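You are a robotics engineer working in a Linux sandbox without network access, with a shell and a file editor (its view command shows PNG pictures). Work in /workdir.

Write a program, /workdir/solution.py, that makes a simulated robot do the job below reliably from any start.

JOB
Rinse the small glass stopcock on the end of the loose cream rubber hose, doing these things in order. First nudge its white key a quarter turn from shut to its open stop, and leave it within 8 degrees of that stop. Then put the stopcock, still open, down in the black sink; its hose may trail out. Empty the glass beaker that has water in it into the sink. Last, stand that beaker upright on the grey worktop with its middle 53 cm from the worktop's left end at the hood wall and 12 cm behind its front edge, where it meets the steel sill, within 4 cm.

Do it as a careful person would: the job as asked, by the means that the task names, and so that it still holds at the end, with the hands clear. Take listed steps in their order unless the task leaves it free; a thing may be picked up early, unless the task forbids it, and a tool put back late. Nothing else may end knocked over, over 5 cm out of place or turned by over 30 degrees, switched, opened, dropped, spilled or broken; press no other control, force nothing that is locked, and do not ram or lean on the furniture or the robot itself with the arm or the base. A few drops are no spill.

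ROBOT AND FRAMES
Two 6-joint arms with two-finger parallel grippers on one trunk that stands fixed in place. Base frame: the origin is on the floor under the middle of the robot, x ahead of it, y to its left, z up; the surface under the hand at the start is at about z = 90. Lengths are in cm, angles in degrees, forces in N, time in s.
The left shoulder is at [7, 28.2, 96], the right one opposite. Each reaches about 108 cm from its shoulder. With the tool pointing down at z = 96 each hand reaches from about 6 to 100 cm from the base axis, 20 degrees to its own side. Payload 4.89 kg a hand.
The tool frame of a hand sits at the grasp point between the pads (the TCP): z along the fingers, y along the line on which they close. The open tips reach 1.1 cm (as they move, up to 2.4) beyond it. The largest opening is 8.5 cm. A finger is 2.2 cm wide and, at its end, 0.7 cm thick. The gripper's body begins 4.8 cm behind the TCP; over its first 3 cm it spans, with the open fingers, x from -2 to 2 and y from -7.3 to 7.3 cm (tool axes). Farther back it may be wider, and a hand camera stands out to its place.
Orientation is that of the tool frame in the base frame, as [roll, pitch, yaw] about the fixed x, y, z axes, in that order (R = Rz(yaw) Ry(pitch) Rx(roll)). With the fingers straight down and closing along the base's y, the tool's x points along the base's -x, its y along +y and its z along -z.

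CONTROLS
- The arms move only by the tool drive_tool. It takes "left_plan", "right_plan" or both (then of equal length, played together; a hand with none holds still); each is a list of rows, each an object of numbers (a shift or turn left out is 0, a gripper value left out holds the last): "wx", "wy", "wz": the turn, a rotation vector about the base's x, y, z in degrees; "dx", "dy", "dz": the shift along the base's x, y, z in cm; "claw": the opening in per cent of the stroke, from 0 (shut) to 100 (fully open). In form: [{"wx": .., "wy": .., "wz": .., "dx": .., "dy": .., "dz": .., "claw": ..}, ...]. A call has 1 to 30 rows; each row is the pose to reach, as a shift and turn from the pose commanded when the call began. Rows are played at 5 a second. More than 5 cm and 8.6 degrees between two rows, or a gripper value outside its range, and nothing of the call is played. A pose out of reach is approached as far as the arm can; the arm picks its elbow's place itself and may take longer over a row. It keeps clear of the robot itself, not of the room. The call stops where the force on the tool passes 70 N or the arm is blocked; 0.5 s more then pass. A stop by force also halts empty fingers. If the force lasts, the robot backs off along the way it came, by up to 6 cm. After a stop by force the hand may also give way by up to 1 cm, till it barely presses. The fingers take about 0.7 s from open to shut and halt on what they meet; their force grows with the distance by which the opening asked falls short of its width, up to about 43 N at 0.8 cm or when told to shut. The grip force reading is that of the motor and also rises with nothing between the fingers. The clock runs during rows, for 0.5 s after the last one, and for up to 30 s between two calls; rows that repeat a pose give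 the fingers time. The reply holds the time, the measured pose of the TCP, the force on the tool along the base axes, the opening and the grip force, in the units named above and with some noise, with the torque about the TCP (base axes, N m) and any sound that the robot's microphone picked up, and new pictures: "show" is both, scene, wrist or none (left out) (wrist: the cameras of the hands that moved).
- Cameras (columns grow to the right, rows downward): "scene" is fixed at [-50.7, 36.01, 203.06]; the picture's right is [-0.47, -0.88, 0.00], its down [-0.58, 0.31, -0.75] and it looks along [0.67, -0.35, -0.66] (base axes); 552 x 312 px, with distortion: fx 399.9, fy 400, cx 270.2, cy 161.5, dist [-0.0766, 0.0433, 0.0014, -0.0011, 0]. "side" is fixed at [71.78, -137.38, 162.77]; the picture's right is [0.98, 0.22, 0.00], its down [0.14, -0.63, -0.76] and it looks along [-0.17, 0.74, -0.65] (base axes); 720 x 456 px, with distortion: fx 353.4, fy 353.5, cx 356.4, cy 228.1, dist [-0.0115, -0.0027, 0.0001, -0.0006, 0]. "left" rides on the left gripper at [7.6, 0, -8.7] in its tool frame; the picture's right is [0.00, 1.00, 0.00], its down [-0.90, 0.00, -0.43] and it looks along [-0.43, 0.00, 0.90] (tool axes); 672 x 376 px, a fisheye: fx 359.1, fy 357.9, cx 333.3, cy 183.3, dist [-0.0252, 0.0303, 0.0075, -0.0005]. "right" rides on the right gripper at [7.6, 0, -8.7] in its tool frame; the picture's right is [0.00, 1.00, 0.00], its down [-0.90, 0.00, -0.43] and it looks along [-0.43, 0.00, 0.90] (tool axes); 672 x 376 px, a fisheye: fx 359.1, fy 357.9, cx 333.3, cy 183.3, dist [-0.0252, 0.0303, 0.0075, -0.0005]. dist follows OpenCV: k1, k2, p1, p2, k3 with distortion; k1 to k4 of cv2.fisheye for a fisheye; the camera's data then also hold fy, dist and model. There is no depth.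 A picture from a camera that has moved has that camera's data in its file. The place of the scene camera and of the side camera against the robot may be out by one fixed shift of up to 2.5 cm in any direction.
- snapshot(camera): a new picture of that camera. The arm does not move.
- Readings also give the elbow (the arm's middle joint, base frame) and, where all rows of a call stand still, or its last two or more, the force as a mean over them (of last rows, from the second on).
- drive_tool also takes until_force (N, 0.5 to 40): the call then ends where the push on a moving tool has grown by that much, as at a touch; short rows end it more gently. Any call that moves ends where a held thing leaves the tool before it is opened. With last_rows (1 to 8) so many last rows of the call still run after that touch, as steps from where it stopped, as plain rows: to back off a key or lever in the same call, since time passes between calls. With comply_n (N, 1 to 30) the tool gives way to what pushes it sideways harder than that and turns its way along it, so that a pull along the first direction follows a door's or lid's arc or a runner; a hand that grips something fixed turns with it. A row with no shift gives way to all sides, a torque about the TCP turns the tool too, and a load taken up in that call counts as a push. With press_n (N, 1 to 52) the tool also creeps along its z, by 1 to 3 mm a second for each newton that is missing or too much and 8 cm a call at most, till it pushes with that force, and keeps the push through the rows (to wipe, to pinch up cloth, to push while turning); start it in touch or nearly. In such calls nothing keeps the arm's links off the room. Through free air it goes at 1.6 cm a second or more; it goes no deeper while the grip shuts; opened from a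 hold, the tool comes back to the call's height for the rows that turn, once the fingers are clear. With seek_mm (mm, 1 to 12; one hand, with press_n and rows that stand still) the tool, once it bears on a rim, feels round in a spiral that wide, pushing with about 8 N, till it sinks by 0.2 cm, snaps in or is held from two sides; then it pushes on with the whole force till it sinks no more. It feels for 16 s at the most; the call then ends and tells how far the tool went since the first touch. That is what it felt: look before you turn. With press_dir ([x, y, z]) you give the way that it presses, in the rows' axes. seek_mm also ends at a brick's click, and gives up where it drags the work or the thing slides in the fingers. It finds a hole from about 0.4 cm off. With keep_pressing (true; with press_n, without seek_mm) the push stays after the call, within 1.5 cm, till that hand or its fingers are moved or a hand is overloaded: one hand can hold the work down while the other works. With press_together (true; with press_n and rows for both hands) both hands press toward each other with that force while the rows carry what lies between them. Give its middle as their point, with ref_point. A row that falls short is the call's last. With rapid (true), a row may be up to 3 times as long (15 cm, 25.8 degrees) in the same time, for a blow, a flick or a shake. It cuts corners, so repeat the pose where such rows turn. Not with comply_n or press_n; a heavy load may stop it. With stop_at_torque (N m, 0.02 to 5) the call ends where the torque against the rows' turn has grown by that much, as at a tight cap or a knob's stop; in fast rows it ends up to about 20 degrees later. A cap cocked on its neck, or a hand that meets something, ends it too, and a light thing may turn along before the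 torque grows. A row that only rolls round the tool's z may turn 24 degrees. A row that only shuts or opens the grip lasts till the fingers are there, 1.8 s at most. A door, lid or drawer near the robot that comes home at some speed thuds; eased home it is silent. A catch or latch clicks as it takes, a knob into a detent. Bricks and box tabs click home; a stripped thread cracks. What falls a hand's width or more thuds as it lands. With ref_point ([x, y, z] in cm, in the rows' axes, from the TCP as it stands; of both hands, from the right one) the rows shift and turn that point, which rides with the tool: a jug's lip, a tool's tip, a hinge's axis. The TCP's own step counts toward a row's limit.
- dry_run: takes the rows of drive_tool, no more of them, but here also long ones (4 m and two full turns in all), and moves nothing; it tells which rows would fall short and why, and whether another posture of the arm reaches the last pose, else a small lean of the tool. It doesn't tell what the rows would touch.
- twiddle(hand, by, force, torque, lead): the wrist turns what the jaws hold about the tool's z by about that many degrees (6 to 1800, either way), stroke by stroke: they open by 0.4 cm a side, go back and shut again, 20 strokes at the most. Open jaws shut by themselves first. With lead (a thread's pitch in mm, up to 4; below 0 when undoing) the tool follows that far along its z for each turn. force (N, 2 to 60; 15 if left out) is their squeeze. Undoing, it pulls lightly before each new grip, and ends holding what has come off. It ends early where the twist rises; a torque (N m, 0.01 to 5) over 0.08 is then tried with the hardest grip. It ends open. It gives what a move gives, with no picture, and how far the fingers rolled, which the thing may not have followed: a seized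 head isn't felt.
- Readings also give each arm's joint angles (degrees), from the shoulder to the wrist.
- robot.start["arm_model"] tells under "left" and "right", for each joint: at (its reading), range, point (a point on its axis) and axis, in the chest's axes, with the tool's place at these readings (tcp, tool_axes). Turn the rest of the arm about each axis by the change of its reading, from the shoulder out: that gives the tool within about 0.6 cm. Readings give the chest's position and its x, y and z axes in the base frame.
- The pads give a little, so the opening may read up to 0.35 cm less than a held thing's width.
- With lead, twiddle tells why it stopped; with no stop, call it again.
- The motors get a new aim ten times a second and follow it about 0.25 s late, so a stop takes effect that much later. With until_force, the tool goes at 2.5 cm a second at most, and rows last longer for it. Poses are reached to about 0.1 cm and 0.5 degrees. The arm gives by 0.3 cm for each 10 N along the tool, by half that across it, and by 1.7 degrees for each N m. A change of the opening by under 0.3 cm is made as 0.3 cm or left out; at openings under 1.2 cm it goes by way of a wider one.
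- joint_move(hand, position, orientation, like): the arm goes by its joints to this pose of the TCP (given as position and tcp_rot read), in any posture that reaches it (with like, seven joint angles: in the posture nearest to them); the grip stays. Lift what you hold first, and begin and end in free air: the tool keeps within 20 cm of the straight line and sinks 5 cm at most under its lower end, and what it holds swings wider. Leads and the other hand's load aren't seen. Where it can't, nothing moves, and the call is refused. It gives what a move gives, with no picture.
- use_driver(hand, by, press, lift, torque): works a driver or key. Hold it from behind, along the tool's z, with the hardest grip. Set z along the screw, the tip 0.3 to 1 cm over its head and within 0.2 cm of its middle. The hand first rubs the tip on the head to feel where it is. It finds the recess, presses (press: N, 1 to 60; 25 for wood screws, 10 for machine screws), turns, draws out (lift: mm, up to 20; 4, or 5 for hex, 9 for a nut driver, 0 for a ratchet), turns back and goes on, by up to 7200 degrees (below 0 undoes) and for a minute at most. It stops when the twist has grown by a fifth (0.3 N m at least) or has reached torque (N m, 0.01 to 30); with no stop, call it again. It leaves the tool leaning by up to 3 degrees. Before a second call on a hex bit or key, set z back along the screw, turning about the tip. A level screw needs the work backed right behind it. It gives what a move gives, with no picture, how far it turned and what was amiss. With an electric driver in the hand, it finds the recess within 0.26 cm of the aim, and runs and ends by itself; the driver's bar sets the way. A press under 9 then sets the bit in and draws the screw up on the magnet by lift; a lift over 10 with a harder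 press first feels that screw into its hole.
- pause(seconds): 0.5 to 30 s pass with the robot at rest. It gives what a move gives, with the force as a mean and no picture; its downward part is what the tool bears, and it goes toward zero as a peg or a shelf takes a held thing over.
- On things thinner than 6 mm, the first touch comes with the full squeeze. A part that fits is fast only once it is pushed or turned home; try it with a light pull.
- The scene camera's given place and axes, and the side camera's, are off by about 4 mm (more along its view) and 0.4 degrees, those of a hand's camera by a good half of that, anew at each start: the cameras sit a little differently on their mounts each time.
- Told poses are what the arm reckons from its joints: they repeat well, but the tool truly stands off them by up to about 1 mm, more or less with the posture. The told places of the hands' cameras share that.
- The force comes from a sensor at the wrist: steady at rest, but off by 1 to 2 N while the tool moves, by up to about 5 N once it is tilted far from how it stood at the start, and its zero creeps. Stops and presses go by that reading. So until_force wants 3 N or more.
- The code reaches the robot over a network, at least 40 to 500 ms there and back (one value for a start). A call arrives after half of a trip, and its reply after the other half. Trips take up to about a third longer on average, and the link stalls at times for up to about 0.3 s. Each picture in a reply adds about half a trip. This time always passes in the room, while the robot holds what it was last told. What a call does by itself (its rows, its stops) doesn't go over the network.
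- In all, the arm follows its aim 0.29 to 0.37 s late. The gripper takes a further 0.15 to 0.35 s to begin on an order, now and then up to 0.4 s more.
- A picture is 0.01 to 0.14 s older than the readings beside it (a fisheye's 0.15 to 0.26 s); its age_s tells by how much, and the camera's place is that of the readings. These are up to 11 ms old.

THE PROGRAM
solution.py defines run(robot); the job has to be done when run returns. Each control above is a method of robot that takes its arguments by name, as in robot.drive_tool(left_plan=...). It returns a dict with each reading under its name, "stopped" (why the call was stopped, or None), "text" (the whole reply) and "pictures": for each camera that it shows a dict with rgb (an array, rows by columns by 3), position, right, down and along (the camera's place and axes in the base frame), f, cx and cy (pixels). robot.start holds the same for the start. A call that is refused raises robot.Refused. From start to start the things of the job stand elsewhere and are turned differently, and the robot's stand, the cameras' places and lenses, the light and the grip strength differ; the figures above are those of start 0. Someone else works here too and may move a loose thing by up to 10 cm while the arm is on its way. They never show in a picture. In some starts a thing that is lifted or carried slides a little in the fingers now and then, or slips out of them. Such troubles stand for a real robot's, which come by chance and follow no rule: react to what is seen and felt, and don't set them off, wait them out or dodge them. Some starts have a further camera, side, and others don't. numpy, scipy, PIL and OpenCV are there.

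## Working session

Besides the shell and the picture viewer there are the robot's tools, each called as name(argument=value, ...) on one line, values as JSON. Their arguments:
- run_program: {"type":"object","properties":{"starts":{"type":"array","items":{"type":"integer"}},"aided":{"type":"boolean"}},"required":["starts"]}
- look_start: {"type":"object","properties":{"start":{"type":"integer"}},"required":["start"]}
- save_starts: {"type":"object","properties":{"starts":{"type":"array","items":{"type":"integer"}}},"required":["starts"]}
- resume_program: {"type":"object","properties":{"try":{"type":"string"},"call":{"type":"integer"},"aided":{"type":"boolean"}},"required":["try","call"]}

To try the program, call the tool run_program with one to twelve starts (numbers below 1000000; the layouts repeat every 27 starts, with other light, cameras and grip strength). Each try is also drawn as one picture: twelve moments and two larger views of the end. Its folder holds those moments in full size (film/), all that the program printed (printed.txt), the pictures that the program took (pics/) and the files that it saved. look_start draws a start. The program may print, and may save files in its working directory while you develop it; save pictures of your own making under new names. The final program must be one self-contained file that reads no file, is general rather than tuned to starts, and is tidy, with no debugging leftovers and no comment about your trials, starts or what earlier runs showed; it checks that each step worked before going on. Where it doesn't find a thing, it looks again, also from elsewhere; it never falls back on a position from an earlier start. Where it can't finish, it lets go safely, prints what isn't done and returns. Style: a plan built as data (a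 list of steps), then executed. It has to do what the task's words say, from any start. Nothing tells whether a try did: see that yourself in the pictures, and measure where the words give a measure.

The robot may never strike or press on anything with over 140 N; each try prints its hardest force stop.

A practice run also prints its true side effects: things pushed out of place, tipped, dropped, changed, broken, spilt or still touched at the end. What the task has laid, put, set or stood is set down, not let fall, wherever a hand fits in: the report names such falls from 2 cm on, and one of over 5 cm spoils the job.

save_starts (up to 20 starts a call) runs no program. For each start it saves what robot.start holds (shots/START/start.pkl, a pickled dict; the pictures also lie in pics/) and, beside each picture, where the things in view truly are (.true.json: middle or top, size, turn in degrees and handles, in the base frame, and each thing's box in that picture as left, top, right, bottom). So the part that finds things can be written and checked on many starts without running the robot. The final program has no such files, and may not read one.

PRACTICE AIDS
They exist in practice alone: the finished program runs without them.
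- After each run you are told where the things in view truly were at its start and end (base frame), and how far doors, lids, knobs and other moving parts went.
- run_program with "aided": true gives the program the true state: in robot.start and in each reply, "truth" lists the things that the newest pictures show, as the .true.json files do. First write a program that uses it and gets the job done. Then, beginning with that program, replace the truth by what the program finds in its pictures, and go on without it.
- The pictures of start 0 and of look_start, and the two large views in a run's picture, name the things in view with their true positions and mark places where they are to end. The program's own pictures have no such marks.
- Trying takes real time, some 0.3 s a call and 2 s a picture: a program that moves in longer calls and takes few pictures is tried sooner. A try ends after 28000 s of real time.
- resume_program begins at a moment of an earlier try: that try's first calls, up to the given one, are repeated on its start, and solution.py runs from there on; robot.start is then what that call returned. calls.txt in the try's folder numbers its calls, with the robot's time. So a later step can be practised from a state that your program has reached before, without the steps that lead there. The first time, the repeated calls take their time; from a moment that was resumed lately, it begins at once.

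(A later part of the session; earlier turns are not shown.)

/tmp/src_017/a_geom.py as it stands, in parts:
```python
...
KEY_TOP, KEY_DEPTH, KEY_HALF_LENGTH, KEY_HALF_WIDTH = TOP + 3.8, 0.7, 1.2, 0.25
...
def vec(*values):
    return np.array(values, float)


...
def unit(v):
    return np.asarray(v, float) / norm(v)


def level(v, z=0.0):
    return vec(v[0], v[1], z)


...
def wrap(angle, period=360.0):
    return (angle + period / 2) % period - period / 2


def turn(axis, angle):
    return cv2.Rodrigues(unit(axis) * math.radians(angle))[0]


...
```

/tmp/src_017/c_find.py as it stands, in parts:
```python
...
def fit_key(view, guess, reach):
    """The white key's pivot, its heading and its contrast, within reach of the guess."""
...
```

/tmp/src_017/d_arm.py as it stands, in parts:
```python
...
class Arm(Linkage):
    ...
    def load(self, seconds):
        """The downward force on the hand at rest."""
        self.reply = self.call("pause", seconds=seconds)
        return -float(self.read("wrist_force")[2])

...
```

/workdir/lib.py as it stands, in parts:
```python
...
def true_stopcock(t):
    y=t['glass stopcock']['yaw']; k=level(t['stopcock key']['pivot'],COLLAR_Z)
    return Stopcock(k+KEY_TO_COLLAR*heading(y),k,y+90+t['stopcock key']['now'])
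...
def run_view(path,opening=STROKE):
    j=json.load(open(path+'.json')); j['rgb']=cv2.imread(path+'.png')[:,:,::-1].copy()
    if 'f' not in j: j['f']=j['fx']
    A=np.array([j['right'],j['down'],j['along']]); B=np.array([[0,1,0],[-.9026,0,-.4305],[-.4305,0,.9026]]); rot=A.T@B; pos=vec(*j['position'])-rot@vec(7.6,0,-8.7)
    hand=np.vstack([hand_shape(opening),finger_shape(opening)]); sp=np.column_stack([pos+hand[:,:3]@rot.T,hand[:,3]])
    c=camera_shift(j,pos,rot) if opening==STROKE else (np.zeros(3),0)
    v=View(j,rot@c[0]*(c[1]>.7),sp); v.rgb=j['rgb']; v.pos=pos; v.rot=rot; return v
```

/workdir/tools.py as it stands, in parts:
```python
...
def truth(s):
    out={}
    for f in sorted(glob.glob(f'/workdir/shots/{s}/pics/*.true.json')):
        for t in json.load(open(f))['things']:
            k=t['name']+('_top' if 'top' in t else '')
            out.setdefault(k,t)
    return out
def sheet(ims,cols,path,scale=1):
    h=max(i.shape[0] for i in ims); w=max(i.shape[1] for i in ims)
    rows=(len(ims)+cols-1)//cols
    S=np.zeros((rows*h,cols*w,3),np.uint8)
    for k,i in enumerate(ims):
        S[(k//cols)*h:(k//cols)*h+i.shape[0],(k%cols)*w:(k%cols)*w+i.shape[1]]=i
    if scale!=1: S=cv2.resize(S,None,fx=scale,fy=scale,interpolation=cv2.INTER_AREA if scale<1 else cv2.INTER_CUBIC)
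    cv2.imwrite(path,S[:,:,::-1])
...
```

```bash
cd /workdir && python - <<'E'
from tools import *
ims=[]
for n in '016_left 020_left 026_right 037_right 049_right 060_right 068_left 073_right 077_right 087_left 094_right 103_left'.split():
    im=cv2.imread(f'runs/017_start283/pics/{n}.png')[:,:,::-1].copy()[:300,150:520].copy(); cv2.putText(im,n,(5,20),0,.6,(255,0,0),2); ims.append(im)
sheet(ims,6,'v/a.png',.9)
E
sed -n 17,90p runs/017_start283/calls.txt | sed 's/ s drive_tool//; s/ s pause/p/; s/ s snapshot/S/' | tr '\n' ';'
```

```text
17 26.8;18 28.4;19 32.1;20 33.3p;21 33.5S;22 35.6;23 37.9;24 41.4;25 44.2;26 45.2;27 46.1;28 47.1;29 48.2p;30 48.4S;31 50.6;32 52.8;33 56.3;34 58.6;35 59.6;36 60.5;37 61.7;38 62.9p;39 63.0S;40 65.2;41 67.3;42 70.9;43 73.1;44 74.1;45 75.1;46 76.2;47 77.4p;48 77.5S;49 81.7;50 83.1;51 85.8;52 87.7;53 88.9p;54 89.0S;55 93.5;56 97.1;57 98.3p;58 98.4S;59 100.9;60 102.1p;61 102.2S;62 105.3;63 106.6;64 108.6;65 111.2;66 115.2;67 118.2;68 119.4p;69 119.5S;70 123.5;71 128.8;72 130.7;73 131.9p;74 132.1S;75 134.4;76 135.5p;77 135.7S;78 138.7;79 140.2;80 143.2;81 144.4p;82 144.6S;83 146.8;84 148.9;85 152.5;86 155.4;87 156.4;88 157.4;89 158.3;90 159.5p;
```

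View /workdir/v/a.png

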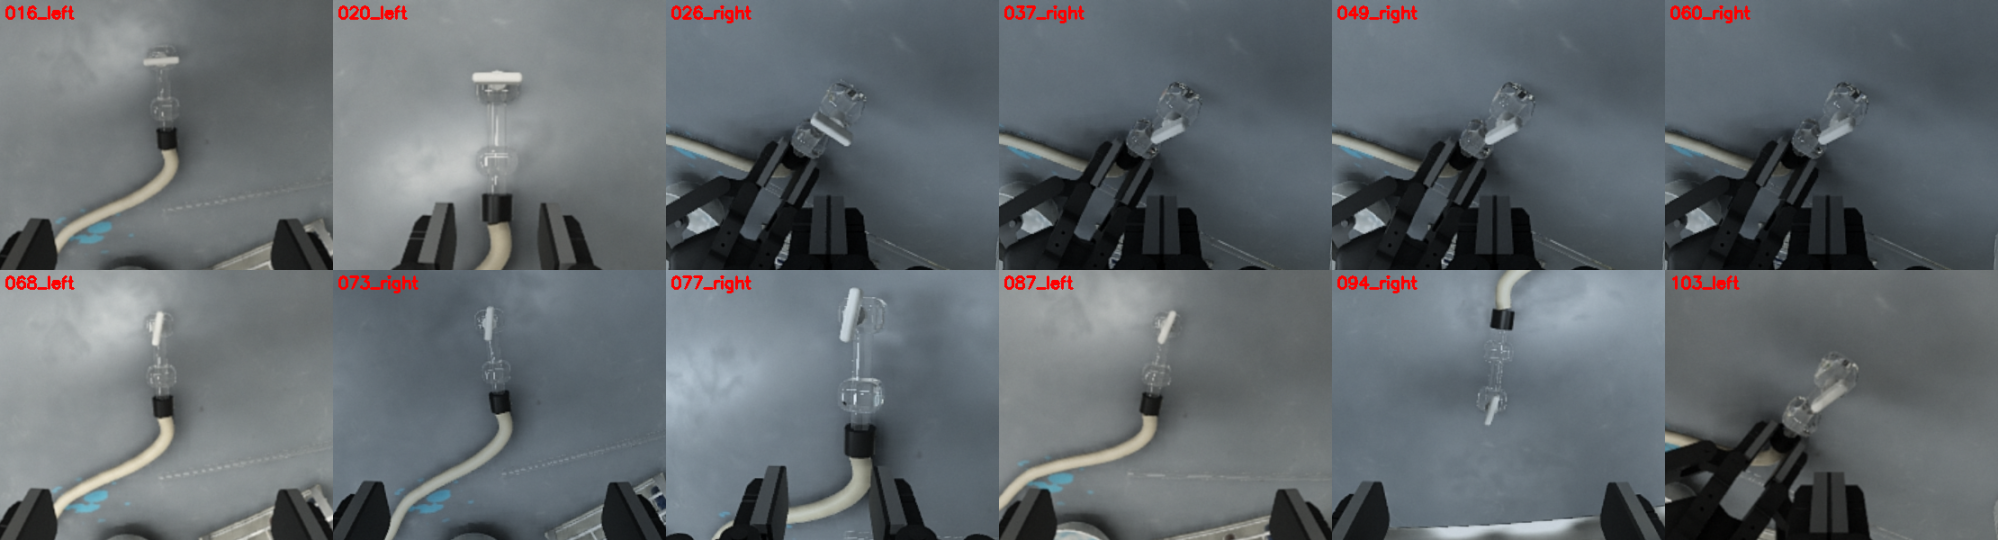

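```bash
cd /workdir && python - <<'E'
from lib import *
def views(run,names):
    out={}; sh={}
    for f in sorted(glob.glob(f'runs/{run}/pics/*.png'))[4:8]:
        j=json.load(open(f[:-4]+'.json')); v=run_view(f[:-4]); sh.setdefault(f[:-4].split('_')[-1],v.rot.T@(v.eye-vec(*j['position'])))
    for n in names:
        v=run_view(f'runs/{run}/pics/{n}',0.0); v.eye=v.eye+v.rot@sh[n.split('_')[1]]; out[n]=v
    return out,sh
for run,s,names in (('017_start283',13,'016_left 026_right 037_right 049_right 068_left 103_left 114_left 121_right'),('016_start289',19,'032_left 042_right 054_right 062_left')):
    T=true_stopcock(truth(s)); vs,sh=views(run,names.split()); print({k:x.round(2) for k,x in sh.items()})
    for n,v in vs.items():
        k,a,c=fit_key(v,T.key if s==13 else vec(59.5,-8.6,91.1),2 if s==13 else 7); d=level(k,KEY_TOP)-v.eye
        print(n,((k-T.key)@turn(Z,T.yaw))[:2].round(2),round(wrap(a-T.yaw-135,180)+45),round(c,2),'oblique',round(math.degrees(math.acos(-unit(d)[2]))),'finger',(v.rot[:,2]@turn(Z,T.yaw)).round(2))
E
```

```text
{'left': array([0., 0., 0.]), 'right': array([-0.16,  0.11,  0.2 ])}
016_left [0.06 0.14] 1 0.29 oblique 7 finger [ 0.  0. -1.]
026_right [-0.14 -0.06] 1 0.37 oblique 48 finger [-0.5   0.   -0.87]
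037_right [-0.2 -0.1] 78 0.46 oblique 48 finger [-0.5   0.   -0.87]
049_right [-0.17 -0.25] 79 0.49 oblique 48 finger [-0.5   0.   -0.87]
068_left [ 0.04 -0.2 ] 76 0.29 oblique 7 finger [-0. -0. -1.]
103_left [-0.03 -0.35] 79 0.37 oblique 38 finger [-0.34 -0.01 -0.94]
114_left [ 0.   -0.51] 88 0.38 oblique 40 finger [-0.34 -0.01 -0.94]
121_right [-0.15 -0.6 ] 88 0.29 oblique 22 finger [ 0.    0.01 -1.  ]
{'left': array([-0.04, -0.17, -0.24]), 'right': array([ 0.02, -0.16, -0.1 ])}
032_left [-2.76 -0.71] 84 0.39 oblique 24 finger [-0. -0. -1.]
042_right [-1.01  0.04] 134 0.61 oblique 24 finger [-0.37 -0.33 -0.87]
054_right [-1.   -0.17] 134 0.61 oblique 24 finger [-0.37 -0.34 -0.86]
062_left [-2.76 -0.36] 94 0.4 oblique 24 finger [-0.  0. -1.]
```

```bash
cd /workdir; wc -l src/*.py solution.py; cat src/c_find.py
```

```text
    99 src/a_geom.py
   129 src/b_model.py
   117 src/c_cam.py
   213 src/c_find.py
   102 src/d_arm.py
   182 src/e_plan.py
   378 src/f_job.py
    29 src/g_run.py
    58 src/x_dev.py
  1249 solution.py
  2556 total
# ---------------------------------------------------------------- finding things

class Stopcock:
    """The collar's middle, the key's pivot, the heading from one to the other, and how far the key is turned from shut."""

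    def __init__(self, collar, key, key_heading):
        self.collar, self.key, self.yaw = collar, key, bearing(key - collar)
        self.along = heading(self.yaw)
        self.turned = wrap(key_heading - self.yaw - 135, 180) + 45

    def shifted(self, shift):
        return Stopcock(self.collar + shift, self.key + shift, self.yaw + 90 + self.turned)


def find_hood(view):
    """The hood, from the black sink and from the worktop's edges at the wall and at the sill; or None."""
    step = 0.5
    points = level(view.eye) + lattice(around(70, step), around(70, step), TOP)
    grey = view.values(view.grey, points)
    dark = np.nan_to_num(np.sign(0.5 * np.median(view.grey) - grey))
    reach = (abs(lattice(around(17, step), around(14, step))) - np.divide(SINK_RIM, 2)).max(axis=-1)
    kernel = np.where(reach < 0, 1 / (reach < 0).sum(), -1 / (reach >= 0).sum())
    guess = points[peak(cv2.filter2D(dark, -1, kernel))]

    shares = np.linspace(-0.45, 0.45, 25)
    rim = np.vstack([lattice(shares, (-0.5, 0.5), 0).reshape(-1, 3), lattice((-0.5, 0.5), shares, 0).reshape(-1, 3)])
    outward, rim = 2 * rim * (abs(rim) == 0.5), rim * (*SINK_RIM, 0)

    def contrast(place, width):
        inner, outer = (view.values(view.light, vec(*place[:2], TOP + 0.2) + (rim + side * outward) @ turn(Z, place[2]).T)
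                        for side in (-width, width))
        return mean_seen(np.clip(outer - inner, -0.6, 0.6), least=0.6)

    place = vec(*guess[:2], 0)
    for width in (0.6, 0.25, 0.1):
        place = climb(lambda p: contrast(p, width), place, (width, width, 2 * width))
    if contrast(place, 0.4) < 0.4:
        return None
    sink, axes = vec(*place[:2], TOP), turn(Z, place[2])
    to_wall = first_border(view, sink, axes[:, 1], np.arange(SINK_RIM[1] / 2 + 1, 40, 0.1), np.outer(np.arange(-30, 12), axes[:, 0]))
    to_edge = first_border(view, sink, -axes[:, 0], np.arange(SINK_RIM[0] / 2 + 1, 60, 0.1), np.outer(np.arange(-45, 10), axes[:, 1]))
    return Hood(sink, place[2], to_edge, to_wall) if to_wall and to_edge else None


def first_border(view, origin, way, distances, line):
    """How far along way the first long, straight border on the worktop lies; or None."""
    points = origin + distances[:, None, None] * way + line
    steps = [abs(view.values(image, points + 0.3 * way) - view.values(image, points - 0.3 * way))
             for image in (view.light, 4 * view.warmth)]
    strength = mean_seen(np.minimum(sum(steps), 0.2), least=0.35)
    strong = np.flatnonzero(strength > 0.13)
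    if len(strong) == 0:
        return None
    near = slice(strong[0], strong[0] + 12)
    return float(distances[near][np.argmax(mean_seen(sum(steps), least=0.35)[near])])


def fit_key(view, guess, reach):
    """The white key's pivot, its heading and its contrast, within reach of the guess."""
    step = max(0.03, norm(view.eye - guess) / 600)
    span = around(reach + 1.8, step)
    points = level(guess, KEY_TOP - KEY_DEPTH / 2) + lattice(span, span, 0)
    plan = view.values(view.grey, points)
    if not np.isfinite(plan).any():
        return guess, 0.0, 0.0
    plan = np.where(np.isfinite(plan), plan, np.nanmedian(plan))
    plan = np.log(cv2.morphologyEx(plan, cv2.MORPH_OPEN, disc(0.15 / step)) + 30)
    sight = guess - view.eye
    smear = sight[:2] / sight[2] * (KEY_DEPTH / 2 - 0.1)
    spots = lattice(around(1.8, step), around(1.8, step))
    within = np.linalg.norm(points[..., :2] - guess[:2], axis=-1) <= reach

    def response(angle, band):
        outside = np.inf
        for share in np.linspace(-1, 1, 5):
            corner = abs((spots + share * smear) @ turn(Z, angle)[:2, :2]) - (KEY_HALF_LENGTH - 0.15, KEY_HALF_WIDTH - 0.15)
            outside = np.minimum(outside, np.linalg.norm(np.maximum(corner, 0), axis=-1) + np.minimum(corner.max(axis=-1), 0) - 0.15)
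        kernel = -outside * np.exp(-0.5 * (outside / band) ** 2)
        kernel = np.where(kernel > 0, kernel / kernel[kernel > 0].sum(), kernel / -kernel[kernel < 0].sum())
        return np.where(within, cv2.filter2D(plan, -1, kernel.astype(np.float32)), -1)

    angle = max(range(0, 180, 10), key=lambda a: response(a, 0.16).max())
    rough = response(angle, 0.16)
    within = np.linalg.norm(points - points[peak(rough)], axis=-1) <= 0.3
    angles = angle + around(10, 1)
    fine = np.array([response(a, max(0.08, 1.5 * step)) for a in angles])
    best, *spot = peak(fine)
    return level(points[tuple(spot)], COLLAR_Z), float(angles[best]), float(rough.max())


def disc(radius):
    return (np.linalg.norm(lattice(around(radius, 1), around(radius, 1)), axis=-1) <= radius + 0.3).astype(np.uint8)


def hose_likeness(view, points, ways):
    """How much the picture shows a cream strip as wide as the hose, running the given ways through the points."""
    across = np.cross(ways, Z)
    middle, left, right = (view.values(view.cream, points + side * across) for side in (0, 1.1, -1.1))
    return middle - np.fmax(left, right)


def black_spots(view, guess, reach):
    """The middles of the black spots near the guess that are as large as the collar."""
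    step = 0.12 if reach > 15 else 0.06
    points = level(guess, COLLAR_Z) + lattice(around(reach, step), around(reach, step), 0)
    plan = np.nan_to_num(view.values(view.grey, points)).astype(np.uint8)
    ground = np.minimum(cv2.morphologyEx(plan, cv2.MORPH_CLOSE, np.ones((round(3.5 / step),) * 2)), 1.1 * np.median(view.grey))
    spots = []
    for darkness in (0.55, 0.4):
        black = cv2.morphologyEx(((plan > 0) & (plan < darkness * ground)).astype(np.uint8), cv2.MORPH_CLOSE, disc(0.5 / step))
        labels, _ = ndimage.label(cv2.morphologyEx(black, cv2.MORPH_OPEN, disc(0.35 / step)))
        for label, box in enumerate(ndimage.find_objects(labels), 1):
            blob = points[box][labels[box] == label]
            if 1.3 < len(blob) * step ** 2 < 6 and all(norm(blob.mean(axis=0) - spot) > 1 for spot in spots):
                spots.append(blob.mean(axis=0))
    return spots


def shade(view, collar):
    """How bright the top of a collar at this place is, as a share of the picture's usual brightness."""
    top = view.values(view.grey, collar + lattice(around(0.4, 0.2), around(0.4, 0.2), 0.5))
    return np.percentile(np.nan_to_num(top), 25) / np.median(view.grey)


def find_stopcock(view, hood, guess, reach, is_open, ruled_out=()):
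    """The stopcock within reach of the guess: a black collar between a cream hose and a white key; or None.

    One that is known to be open may lie on its side: then its key shows which way it points, or else its hose.
    """
    ways, found = headings(np.arange(0, 360, 6)), []
    for collar in black_spots(view, guess, reach):
        on_worktop = -hood.to_edge - 4 < hood.local(collar)[0] < 2 and hood.from_opening(collar) > 2
        hose = mean_seen(hose_likeness(view, collar - np.linspace(1.5, 2.5, 5)[:, None, None] * ways, ways), axis=0, least=0.5)
        if not on_worktop or hose.max() < 0.02 or any(norm(collar - spot) < 2 for spot in ruled_out):
            continue
        along, merit = ways[np.argmax(hose)], min(hose.max(), 0.15) - 0.3 * shade(view, collar)
        key, angle, contrast = fit_key(view, collar + KEY_TO_COLLAR * along, 2.5)
        misfit = abs(norm(key - collar) - KEY_TO_COLLAR)
        merit_with_key = merit + min(contrast, 0.2) - 0.1 * misfit
        if contrast > 0.06 and misfit < 0.8 and merit_with_key > 0.03:
            askew = wrap(angle - bearing(key - collar), 180)
            if is_open and 10 < abs(askew) < 35:
                key = collar + KEY_TO_COLLAR * heading(bearing(key - collar) + askew)
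            found.append((merit_with_key, Stopcock(collar, key, angle)))
        elif is_open and hose.max() > 0.06:
            found.append((merit - 1, Stopcock(collar, collar + KEY_TO_COLLAR * along, bearing(along))))
    return max(found, key=lambda entry: entry[0])[1] if found else None


def trace_hose(view, stopcock):
    """The hose's course from the collar on, as far as it is seen: points 1 cm apart, in the stopcock's axes."""
    course, yaw = [level(stopcock.collar - 1.5 * stopcock.along, TOP + HOSE_RADIUS)], stopcock.yaw + 180
    while len(course) < 34:
        yaws = yaw + around(36, 4)
        ways = headings(yaws)
        fits = mean_seen(hose_likeness(view, course[-1] + np.linspace(0.7, 3, 6)[:, None, None] * ways, ways), axis=0, least=0.7)
        if fits.max() < 0.015:
            break
        yaw = yaws[np.argmax(fits)]
        course.append(course[-1] + heading(yaw))
    return (np.array(course) - stopcock.collar) @ turn(Z, stopcock.yaw)


def hose_is_in_sink(view, hood):
    points = hood.at(0, 0, TOP) + lattice(*(around(side / 2 - 1.5, 0.25) for side in SINK_OPENING), 0) @ hood.axes.T
    warm = view.values(view.warmth, points) > np.median(view.warmth) + 0.04
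    return np.mean(warm & (view.values(view.grey, points) > 0.45 * np.median(view.grey))) > 0.006


def beaker_outline(view, centres):
    """Points and tangents of a beaker's rim, foot and two sides, as the view shows them."""
    ways = headings(np.arange(0, 360, 10))
    centres = centres[..., None, :]
    rim = centres + (RIM_RADIUS - 0.1) * ways + (BEAKER_HEIGHT - 0.1) * Z
    foot = centres + (BEAKER_RADIUS - 0.1) * ways + 0.2 * Z
    toward = (view.eye - centres) * (1, 1, 0)
    distance = np.maximum(np.linalg.norm(toward, axis=-1, keepdims=True), BEAKER_RADIUS + 0.01)
    cosine, toward = BEAKER_RADIUS / distance, toward / distance
    sides = [centres + BEAKER_RADIUS * (cosine * toward + side * np.sqrt(1 - cosine ** 2) * np.cross(Z, toward))
             + np.outer(np.linspace(1, BEAKER_HEIGHT - 1.5, 12), Z) for side in (-1, 1)]
    return (rim, np.cross(Z, ways)), (foot, np.cross(Z, ways)), (np.concatenate(sides, axis=-2), Z)


def water_likeness(view, edges, centre):
    """How much a beaker here shows water: the ring of its surface, and its tint against the worktop (0 to 0.3)."""
    ways = headings(np.arange(0, 360, 10))
    rings = centre + (BEAKER_RADIUS - 0.25) * ways + np.arange(2, 8, 0.1)[:, None, None] * Z
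    ring = mean_seen(view.along_edges(edges, rings, np.cross(Z, ways)), least=0.6).max()
    inside, outside = (view.values(view.aqua, centre + 2.5 * Z + np.multiply.outer(radii, ways)) for radii in ((1, 2, 3), (6, 7.5)))
    seen = np.isfinite(inside).any() and np.isfinite(outside).any()
    tint = np.nanmedian(inside) - np.nanmedian(outside) if seen else 0
    return 0.4 * min(ring, 0.4) + 20 * np.clip(tint, 0, 0.007)


def find_beaker(view, hood, guess, reach):
    """The middle of the tall beaker's foot within reach of the guess, and how sure that is; at the guess it is surer."""
    def outline_fit(edges, centres):
        rim, foot, sides = (mean_seen(view.along_edges(edges, *part), least=0.6) for part in beaker_outline(view, centres))
        return 0.5 * rim + 0.2 * foot + 0.3 * sides

    soft, sharp = view.edges(2.5), view.edges(1.0)
    centres = level(guess, TOP) + lattice(around(reach, 0.4), around(reach, 0.4), 0)
    free = (hood.local(centres)[..., 0] < 2) & (hood.from_opening(centres) > 3)
    rough = np.where(free, outline_fit(soft, centres), -1)
    rough = np.where(rough == ndimage.maximum_filter(rough, 5), rough, -1).ravel()
    found = []
    for centre in centres.reshape(-1, 3)[np.argsort(-rough)[:6]]:
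        near = centre + lattice(around(0.4, 0.04), around(0.4, 0.04), 0)
        fits = outline_fit(sharp, near)
        centre = near[peak(fits)]
        found.append((centre, fits.max() + water_likeness(view, sharp, centre) + 0.15 * (norm(level(centre - guess)) < 1.2)))
    return max(found, key=lambda entry: entry[1])
```

```bash
cd /workdir; cat src/f_job.py src/g_run.py
```

```text
# ---------------------------------------------------------------- the job

class Job:
    """What is known of the things, and the steps of the work."""

    def __init__(self, robot):
        self.left, self.right = self.arms = Arm(robot, "left"), Arm(robot, "right")
        self.hood = self.stopcock = self.hose = self.beaker = self.places = None
        self.key_open = self.in_sink = self.beaker_in_hand = self.tipped = self.emptied = self.standing = False
        self.trail, self.ruled_out, self.failed_grasps, self.failed_stances = [], [], [], []

    def other(self, arm):
        return self.right if arm is self.left else self.left

    def look(self, arm):
        return arm.look(self.other(arm))

    def travel(self, arm, position, rot, opening=None):
        """Go to a pose by the first way that keeps clear of the hood, the beaker and the other arm."""
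        other = self.other(arm).spheres()
        hand = hand_shape(arm.opening() if opening is None else opening)

        def room(pose):
            if not arm.reaches(*pose, arm.flipped, margin=0.7):
                return -9
            spheres = arm.shape(*pose, hand, arm.flipped)
            return min(self.hood.clearance(spheres, self.beaker), gap_between(spheres, other) - 1)

        start, end = (arm.position, arm.rot), (position, rot)
        home, high = unit(level(arm.base - position)), max(arm.position[2], position[2], TOP + 22)
        detours = [[]] + [[(level(position, high + up) + back * home + out * arm.side * Y, rot)]
                          for up, back, out in itertools.product((0, 10, 22), (0, 12), (0, 14))]
        detours = [first + detour for first in ([], [(level(arm.position, high), rot)], [(level(arm.position, high), arm.rot)])
                   for detour in detours]
        enough, best, way = min(1.5, room(end) - 0.1), -np.inf, None
        for detour in detours:
            stops = [start, *detour, end]
            poses = [pose for a, b in zip(stops, stops[1:]) for pose in arm.line(a, b)]
            least = min(map(room, poses[::-2]))
            if least > best:
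                best, way = least, poses
            if best >= enough:
                break
        if best < min(0, room(start)) - 0.5:
            raise Trouble(f"there is no free way for the {arm.name} hand")
        arm.play(way, opening)

    def park(self, arm):
        """Take a hand out of the other's way."""
        hood = self.hood
        if arm is self.left:
            position, rot = hood.at(-24, -14, TOP + 34), tool(hood.yaw)
        elif arm.flipped:
            position, rot = turned_over_pose(hood)
        else:
            position, rot = hood.at(-16, -86, TOP + 30), tool(hood.yaw)
        if norm(arm.position - position) > 1:
            self.travel(arm, position, rot, 0.0)

    def let_go(self):
        """Set down what a hand holds, where it was taken up, and draw both hands clear."""
        for arm in sorted(self.arms, key=Arm.holds):
            try:
                if arm.flipped:
                    self.let_go_of_beaker()
                else:
                    self.let_go_of_stopcock(arm)
            except Trouble as trouble:
                print(f"The {arm.name} hand could not draw clear: {trouble}.")

    # ------------------------------------------------------------ looking

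    def seek_hood(self):
        for position in ((38, 25, 128), (32, 18, 130), (46, 16, 126), (40, 28, 120)):
            self.left.move(position, tool(0), opening=STROKE)
            self.hood = find_hood(self.look(self.left))
            if self.hood:
                return
        raise Trouble("it is not in sight")

    def seek_stopcock(self):
        """Look over the front of the worktop for the stopcock."""
        viewpoints = [(self.right, -28, -52), (self.right, -20, -64), (self.right, -34, -42),
                      (self.left, -26, -24), (self.left, -18, -34), (self.left, -36, -14), (self.right, -12, -48)]
        self.hose = [-X]
        for arm, back, left in viewpoints:
            if arm is self.left:
                self.park(self.right)
            elif self.hood.local(self.left.position)[1] < left + 25:
                self.park(self.left)
            position = self.hood.at(back, left, TOP + 33)
            self.travel(arm, position, tool(self.hood.yaw), STROKE)
            if self.spot_stopcock(self.look(arm), position, 40):
                return
        self.ruled_out = []
        if not (self.key_open and self.check_sink()):
            raise Trouble("it is not in sight")

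    def spot_stopcock(self, view, guess, reach):
        self.stopcock = find_stopcock(view, self.hood, guess, reach, self.key_open, self.ruled_out)
        if self.stopcock:
            self.hose = max(self.hose, trace_hose(view, self.stopcock), key=len)
        return self.stopcock

    def seek_beaker(self):
        """Look for the beaker between the stopcock's place and the sink."""
        for back, left in ((-22, -16), (-26, -28), (-16, -32), (-20, -44), (-34, -20)):
            if self.hood.local(self.right.position)[1] > left - 30:
                self.park(self.right)
            position = self.hood.at(back, left, TOP + 36)
            self.travel(self.left, position, tool(self.hood.yaw), STROKE)
            if self.spot_beaker(self.look(self.left), position, 24):
                return
        raise Trouble("it is not in sight")

    def spot_beaker(self, view, guess, reach):
        beaker, certainty = find_beaker(view, self.hood, guess, reach)
        found = certainty > (0.42 if self.tipped else 0.56)
        if found:
            self.beaker = beaker
        return found

    def beaker_stays(self, *views):
        """Whether the beaker stands where it was, as far as the views tell; its place is brought up to date."""
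        before = self.beaker
        for view in views:
            if self.spot_beaker(view, before, 12):
                return norm(self.beaker - before) < 2
        if any(view.share_seen(np.vstack([points for points, _ in beaker_outline(view, before)])) > 0.8 for view in views):
            self.beaker = None
        return self.beaker is not None

    def close_look(self, arm, rot):
        """Look straight down at the stopcock, and see that it and the beaker are still where they were."""
        before, views = self.stopcock, []
        middle = (before.collar + before.key) / 2
        for nearer in (0, 5, 10):
            position = level(middle, TOP + 17) - 2 * level(rot[:, 0]) + nearer * unit(level(arm.base - middle))
            down = arm.oriented(position, -Z, arm.roll(position, rot))
            if arm.reaches(position, down, margin=1.0):
                self.travel(arm, position, down, STROKE)
                views.append(self.look(arm))
                if self.spot_stopcock(views[-1], middle, 14):
                    break
        if not self.stopcock:
            self.ruled_out.append(before.collar)
        if not self.beaker_stays(*views):
            raise Trouble("the beaker is not where it was seen")
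        if not self.stopcock or norm(self.stopcock.key - before.key) > 1.5:
            raise Trouble("the stopcock is not where it was seen")

    def check_sink(self):
        """See that the hose runs down into the sink and that the stopcock does not lie beside it."""
        for back, left, up in ((-14, -7, 22), (-8, -8, 18)):
            self.travel(self.left, self.hood.at(back, left, TOP + up), tool(self.hood.yaw), STROKE)
            view = self.look(self.left)
            self.stopcock = find_stopcock(view, self.hood, self.hood.at(-10, -5, TOP), 24, is_open=False)
            self.in_sink = hose_is_in_sink(view, self.hood) and not self.stopcock
            if self.in_sink or self.stopcock:
                break
        return self.in_sink

    # ------------------------------------------------------------ the stopcock

    def grasp_collar(self, arm, grasp):
        position, rot = collar_grasp(self.stopcock, *grasp)
        self.failed_grasps.append(grasp)
        self.travel(arm, position + 5 * Z, rot, COLLAR_OPENING)
        if shade(self.look(arm), self.stopcock.collar) > 0.55:
            raise Trouble("the collar is not under the hand")
        if arm.move(position, step=1.0, touch=7) and arm.position[2] > position[2] + 0.3:
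            raise Trouble("the hand met something on its way to the collar")
        arm.grip(0.0)
        if not 2 * COLLAR_RADIUS - 0.35 < arm.opening() < 2 * COLLAR_RADIUS + 0.3:
            raise Trouble("the fingers do not hold the collar")

    def carry(self, position, rot, step, touch=None):
        """Move the stopcock in the left hand, and note the way back."""
        self.trail.append((self.left.position, self.left.rot))
        touched = self.left.move(position, rot, step, swing=6, touch=touch)
        if not self.left.holds():
            raise Trouble("the stopcock slipped out")
        return touched

    def let_go_of_stopcock(self, arm):
        if arm is self.left and self.trail:
            while self.trail and (arm.holds() or self.hood.from_opening(arm.position) < 12):
                position, rot = self.trail.pop()
                arm.move(position, rot, 2.5 if self.trail else 0.5, swing=6, touch=None if self.trail else 5)
            self.trail = []
            if not arm.holds():
                self.stopcock = None
        if arm.holds():
            arm.grip(COLLAR_OPENING)
        if arm.position[2] < TOP + 15:
            arm.move(arm.highest(arm.position, arm.rot, 16), step=2.0)

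    def make_room(self):
        """Shift the stopcock a little, to where both hands can get at it."""
        arm = self.left
        grasp, shift = plan_shift(self.arms, self.hood, self.stopcock, self.beaker, self.failed_grasps)
        self.park(self.right)
        self.close_look(arm, collar_grasp(self.stopcock, *grasp)[1])
        self.grasp_collar(arm, grasp)
        self.carry(arm.position + shift + 0.4 * Z, arm.rot, 1.0)
        self.carry(arm.position - 0.4 * Z, arm.rot, 0.2, touch=5)
        self.stopcock, self.trail, self.failed_grasps = self.stopcock.shifted(shift), [], []
        self.let_go_of_stopcock(arm)

    def open_key(self):
        """One hand holds the collar down while the other nudges the key round to its stop."""
        def plan():
            return plan_key_turn(self.arms, self.hood, self.stopcock, self.beaker, self.failed_grasps, self.failed_stances)

        if plan()[0] < 1.2:
            self.park(self.right)
            self.close_look(self.left, tool(self.hood.yaw))
        room, holder, grasp, nudger, stance = plan()
        if room < 0.3:
            return self.make_room()
        self.park(nudger)
        self.close_look(holder, collar_grasp(self.stopcock, *grasp)[1])
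        self.grasp_collar(holder, grasp)
        self.failed_stances.append(stance)
        rot = nudging_rot(self.stopcock, *stance)
        self.view_key(nudger, rot)
        for radius, beyond in ((1.0, 0.45), (0.9, 0.6), (0.8, 0.7)):
            if self.stopcock.turned < 86:
                self.nudge(nudger, rot, radius, beyond)
                self.view_key(nudger, rot)
        self.park(nudger)
        self.let_go_of_stopcock(holder)
        self.close_look(holder, holder.rot)
        if not 84 < self.stopcock.turned < 100:
            raise Trouble("it does not stand at the stop")
        self.key_open, self.failed_grasps = True, []

    def view_key(self, arm, rot):
        stopcock = self.stopcock
        self.travel(arm, viewing_position(stopcock, rot), rot, 0.0)
        key, key_heading, contrast = fit_key(self.look(arm), stopcock.key, 1.0)
        if contrast < 0.08:
            raise Trouble("the key is not in sight")
        self.stopcock = Stopcock(stopcock.collar, key, key_heading)

    def nudge(self, arm, rot, radius, beyond):
        """Come down behind the key's wing, sweep it round and ease it against its stop."""
        stopcock = self.stopcock

        def behind(angle):
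            return nudging_position(stopcock.key, stopcock.yaw, rot, angle, 0.7 + (radius - 0.7) * (max(angle, 0) / 90) ** 2)

        first = min(max(stopcock.turned, 0), 70)
        entry = behind(first) + 1.1 * heading(stopcock.yaw + first)
        arm.move(entry + 2 * Z, step=2.0)
        if arm.move(entry, step=0.5, touch=5):
            raise Trouble("the finger came down on something")
        if not arm.play([(behind(angle), rot) for angle in np.linspace(first - 6, 90, 13)], touch=6):
            arm.move(arm.position + beyond * heading(stopcock.yaw - 90), step=0.06, touch=4.5)
        arm.move(arm.position + (beyond + 0.2) * heading(stopcock.yaw + 90))
        arm.move(arm.position + 3 * Z)

    def lay_stopcock(self):
        """Lift the stopcock with its hose clear of the worktop, and put it down on the sink's floor."""
        arm, hood = self.left, self.hood
        self.places = self.places or laying_places(arm, hood, self.beaker)
        grasps = single_grasps(arm, hood, self.stopcock, self.beaker, self.failed_grasps)
        grasp, position, rot = plan_laying(hood, self.stopcock, self.hose, grasps, self.places)
        self.park(self.right)
        self.close_look(arm, collar_grasp(self.stopcock, *grasp)[1])
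        self.grasp_collar(arm, grasp)
        roll = arm.roll(position, rot)
        front, corner = (arm.highest(hood.at(-31, left, TOP), rot, HOSE_CLEAR) for left in (-36, -5))
        mouth = [level(position, TOP + 10) - 7 * hood.axes[:, 0], level(position, TOP + 2) - 2 * hood.axes[:, 0]]
        self.carry(arm.position + 4 * Z, arm.rot, 1.0)
        self.carry(arm.highest(arm.position, arm.rot, HOSE_CLEAR), arm.rot, 2.5)
        self.carry(front, arm.oriented(front, rot[:, 2], arm.roll(arm.position, arm.rot)), 3.0)
        for place in (front, corner, hood.at(-22, -2, TOP + 28), *mouth):
            self.carry(place, arm.oriented(place, rot[:, 2], roll), 3.0)
        touched = self.carry(position + 3 * Z, rot, 2.0, touch=8) or self.carry(position - 1.5 * Z, rot, 0.3, touch=4)
        if not touched or arm.position[2] > position[2] + 4:
            self.places = [place for place in self.places if place[2] is not rot]
            raise Trouble("it did not come to rest on the sink's floor")
        arm.grip(COLLAR_OPENING)
        arm.move(arm.position + 2 * Z, step=1.0)
        for place in mouth[::-1]:
            arm.move(place, arm.oriented(place, rot[:, 2], roll), step=2.5)
        self.trail = []
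        if not self.check_sink():
            raise Trouble("it did not stay there")

    # ------------------------------------------------------------ the beaker

    def take_beaker(self):
        """Come at the beaker with a level hand, looking again on the way, and lift it."""
        arm = self.right
        self.park(self.left)
        if not arm.flipped:
            self.park(arm)
            arm.flip(*turned_over_pose(self.hood))
        if not self.beaker_stays(self.look(self.left)):
            raise Trouble("the beaker is not where it was seen")
        yaw = plan_beaker_grasp(arm, self.hood, self.beaker)
        for back, up in ((15, 9), (10, 1), (6.5, 0)):
            self.travel(arm, level(self.beaker, GRIP_Z + up) - back * heading(yaw), level_hand(yaw), STROKE)
            if not self.beaker_stays(self.look(arm)):
                raise Trouble("the beaker is not where it was seen")
        position = level(self.beaker, GRIP_Z)
        arm.move(position - 6 * heading(yaw))
        if arm.move(position, step=0.5, touch=5) and norm(arm.position - position) > 0.6:
            raise Trouble("the fingers met the beaker")
        arm.grip(0.0)
        self.check_beaker()
        arm.move(arm.position + 1.5 * Z, step=0.5)
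        self.check_beaker()
        arm.move(level(arm.position, CARRYING_Z), step=1.5)
        self.check_beaker()

    def check_beaker(self):
        self.beaker_in_hand = abs(self.right.opening() - 2 * BEAKER_RADIUS - 0.15) < 0.55
        if not self.beaker_in_hand:
            raise Trouble("the fingers do not hold the beaker")

    def empty_beaker(self):
        """Tip the beaker over the sink, well past level, and feel that it has become lighter."""
        arm = self.right
        spot = plan_pouring(arm, self.hood)
        self.take_beaker()
        arm.move(*pouring_pose(self.hood, spot, 0), step=2.0, swing=4)
        self.check_beaker()
        full = arm.load(1.0)
        arm.play([pouring_pose(self.hood, spot, tilt) for tilt in (*range(4, 40, 4), *range(40, 100, 2), *range(100, 128, 3))])
        arm.load(3.0)
        again, self.tipped = self.tipped, True
        arm.play([pouring_pose(self.hood, spot, tilt) for tilt in range(125, -1, -5)])
        self.check_beaker()
        self.emptied = full - arm.load(1.0) > 0.3 or again
        if not self.emptied:
            raise Trouble("no water came out")

    def put_beaker_down(self, place):
        arm = self.right
        arm.move(level(place, CARRYING_Z), level_hand(plan_beaker_grasp(arm, self.hood, place)), step=2.0, swing=4)
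        self.check_beaker()
        arm.move(level(place, GRIP_Z - 1.2), step=0.3, touch=4)
        self.beaker = level(place, TOP)
        self.leave_beaker()

    def leave_beaker(self):
        """Open the fingers and draw them back from below the beaker's flared rim."""
        arm, ahead = self.right, unit(level(self.right.rot[:, 2]))
        arm.grip(STROKE)
        self.beaker_in_hand = False
        if GRIP_Z + 0.5 < arm.position[2] < TOP + BEAKER_HEIGHT + FINGER_HALF_WIDTH:
            arm.move(level(arm.position, GRIP_Z), step=0.5, touch=5)
        arm.move(arm.position - 9 * ahead, step=1.0)
        arm.move(level(arm.position - 4 * ahead, GRIP_Z + 10))

    def let_go_of_beaker(self):
        arm = self.right
        arm.load(1.0)
        if self.beaker_in_hand and arm.holds():
            arm.move(level(arm.position, CARRYING_Z), level_hand(bearing(arm.rot[:, 2])), step=1.5, swing=4)
            self.put_beaker_down(self.beaker)
        elif self.beaker_in_hand or arm.position[2] < GRIP_Z + 8.5:
            self.leave_beaker()

    def stand_beaker(self):
        """Stand the beaker at its place and see that it is there."""
        goal = self.hood.goal
        if not self.beaker_in_hand:
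            self.take_beaker()
        self.put_beaker_down(goal)
        self.beaker_stays(self.look(self.right), self.look(self.left))
        self.standing = self.beaker is not None and norm(self.beaker - goal) < 2
        self.right.move(self.right.position + 12 * Z)


Step = collections.namedtuple("Step", "name action is_done")

PLAN = [
    Step("find the sink", Job.seek_hood, lambda job: job.hood),
    Step("find the stopcock", Job.seek_stopcock, lambda job: job.stopcock or job.in_sink),
    Step("find the beaker", Job.seek_beaker, lambda job: job.beaker is not None),
    Step("nudge the key to its open stop", Job.open_key, lambda job: job.key_open),
    Step("put the stopcock down in the sink", Job.lay_stopcock, lambda job: job.in_sink),
    Step("empty the beaker into the sink", Job.empty_beaker, lambda job: job.emptied),
    Step("stand the beaker at its place", Job.stand_beaker, lambda job: job.standing),
]
ATTEMPTS = 7


def run(robot):
    """Work on the first step that is not done, until all are done or one has used up its attempts."""
    job, attempts = Job(robot), collections.Counter()
    while True:
        steps = [step for step in PLAN if not step.is_done(job)]
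        if not steps or attempts[steps[0].name] == ATTEMPTS:
            break
        attempts[steps[0].name] += 1
        try:
            steps[0].action(job)
        except Trouble as trouble:
            print(f"Could not yet {steps[0].name}: {trouble}.")
            job.let_go()
    job.let_go()
    print("Not done: " + "; ".join(step.name for step in steps) + "." if steps else "Done.")
```

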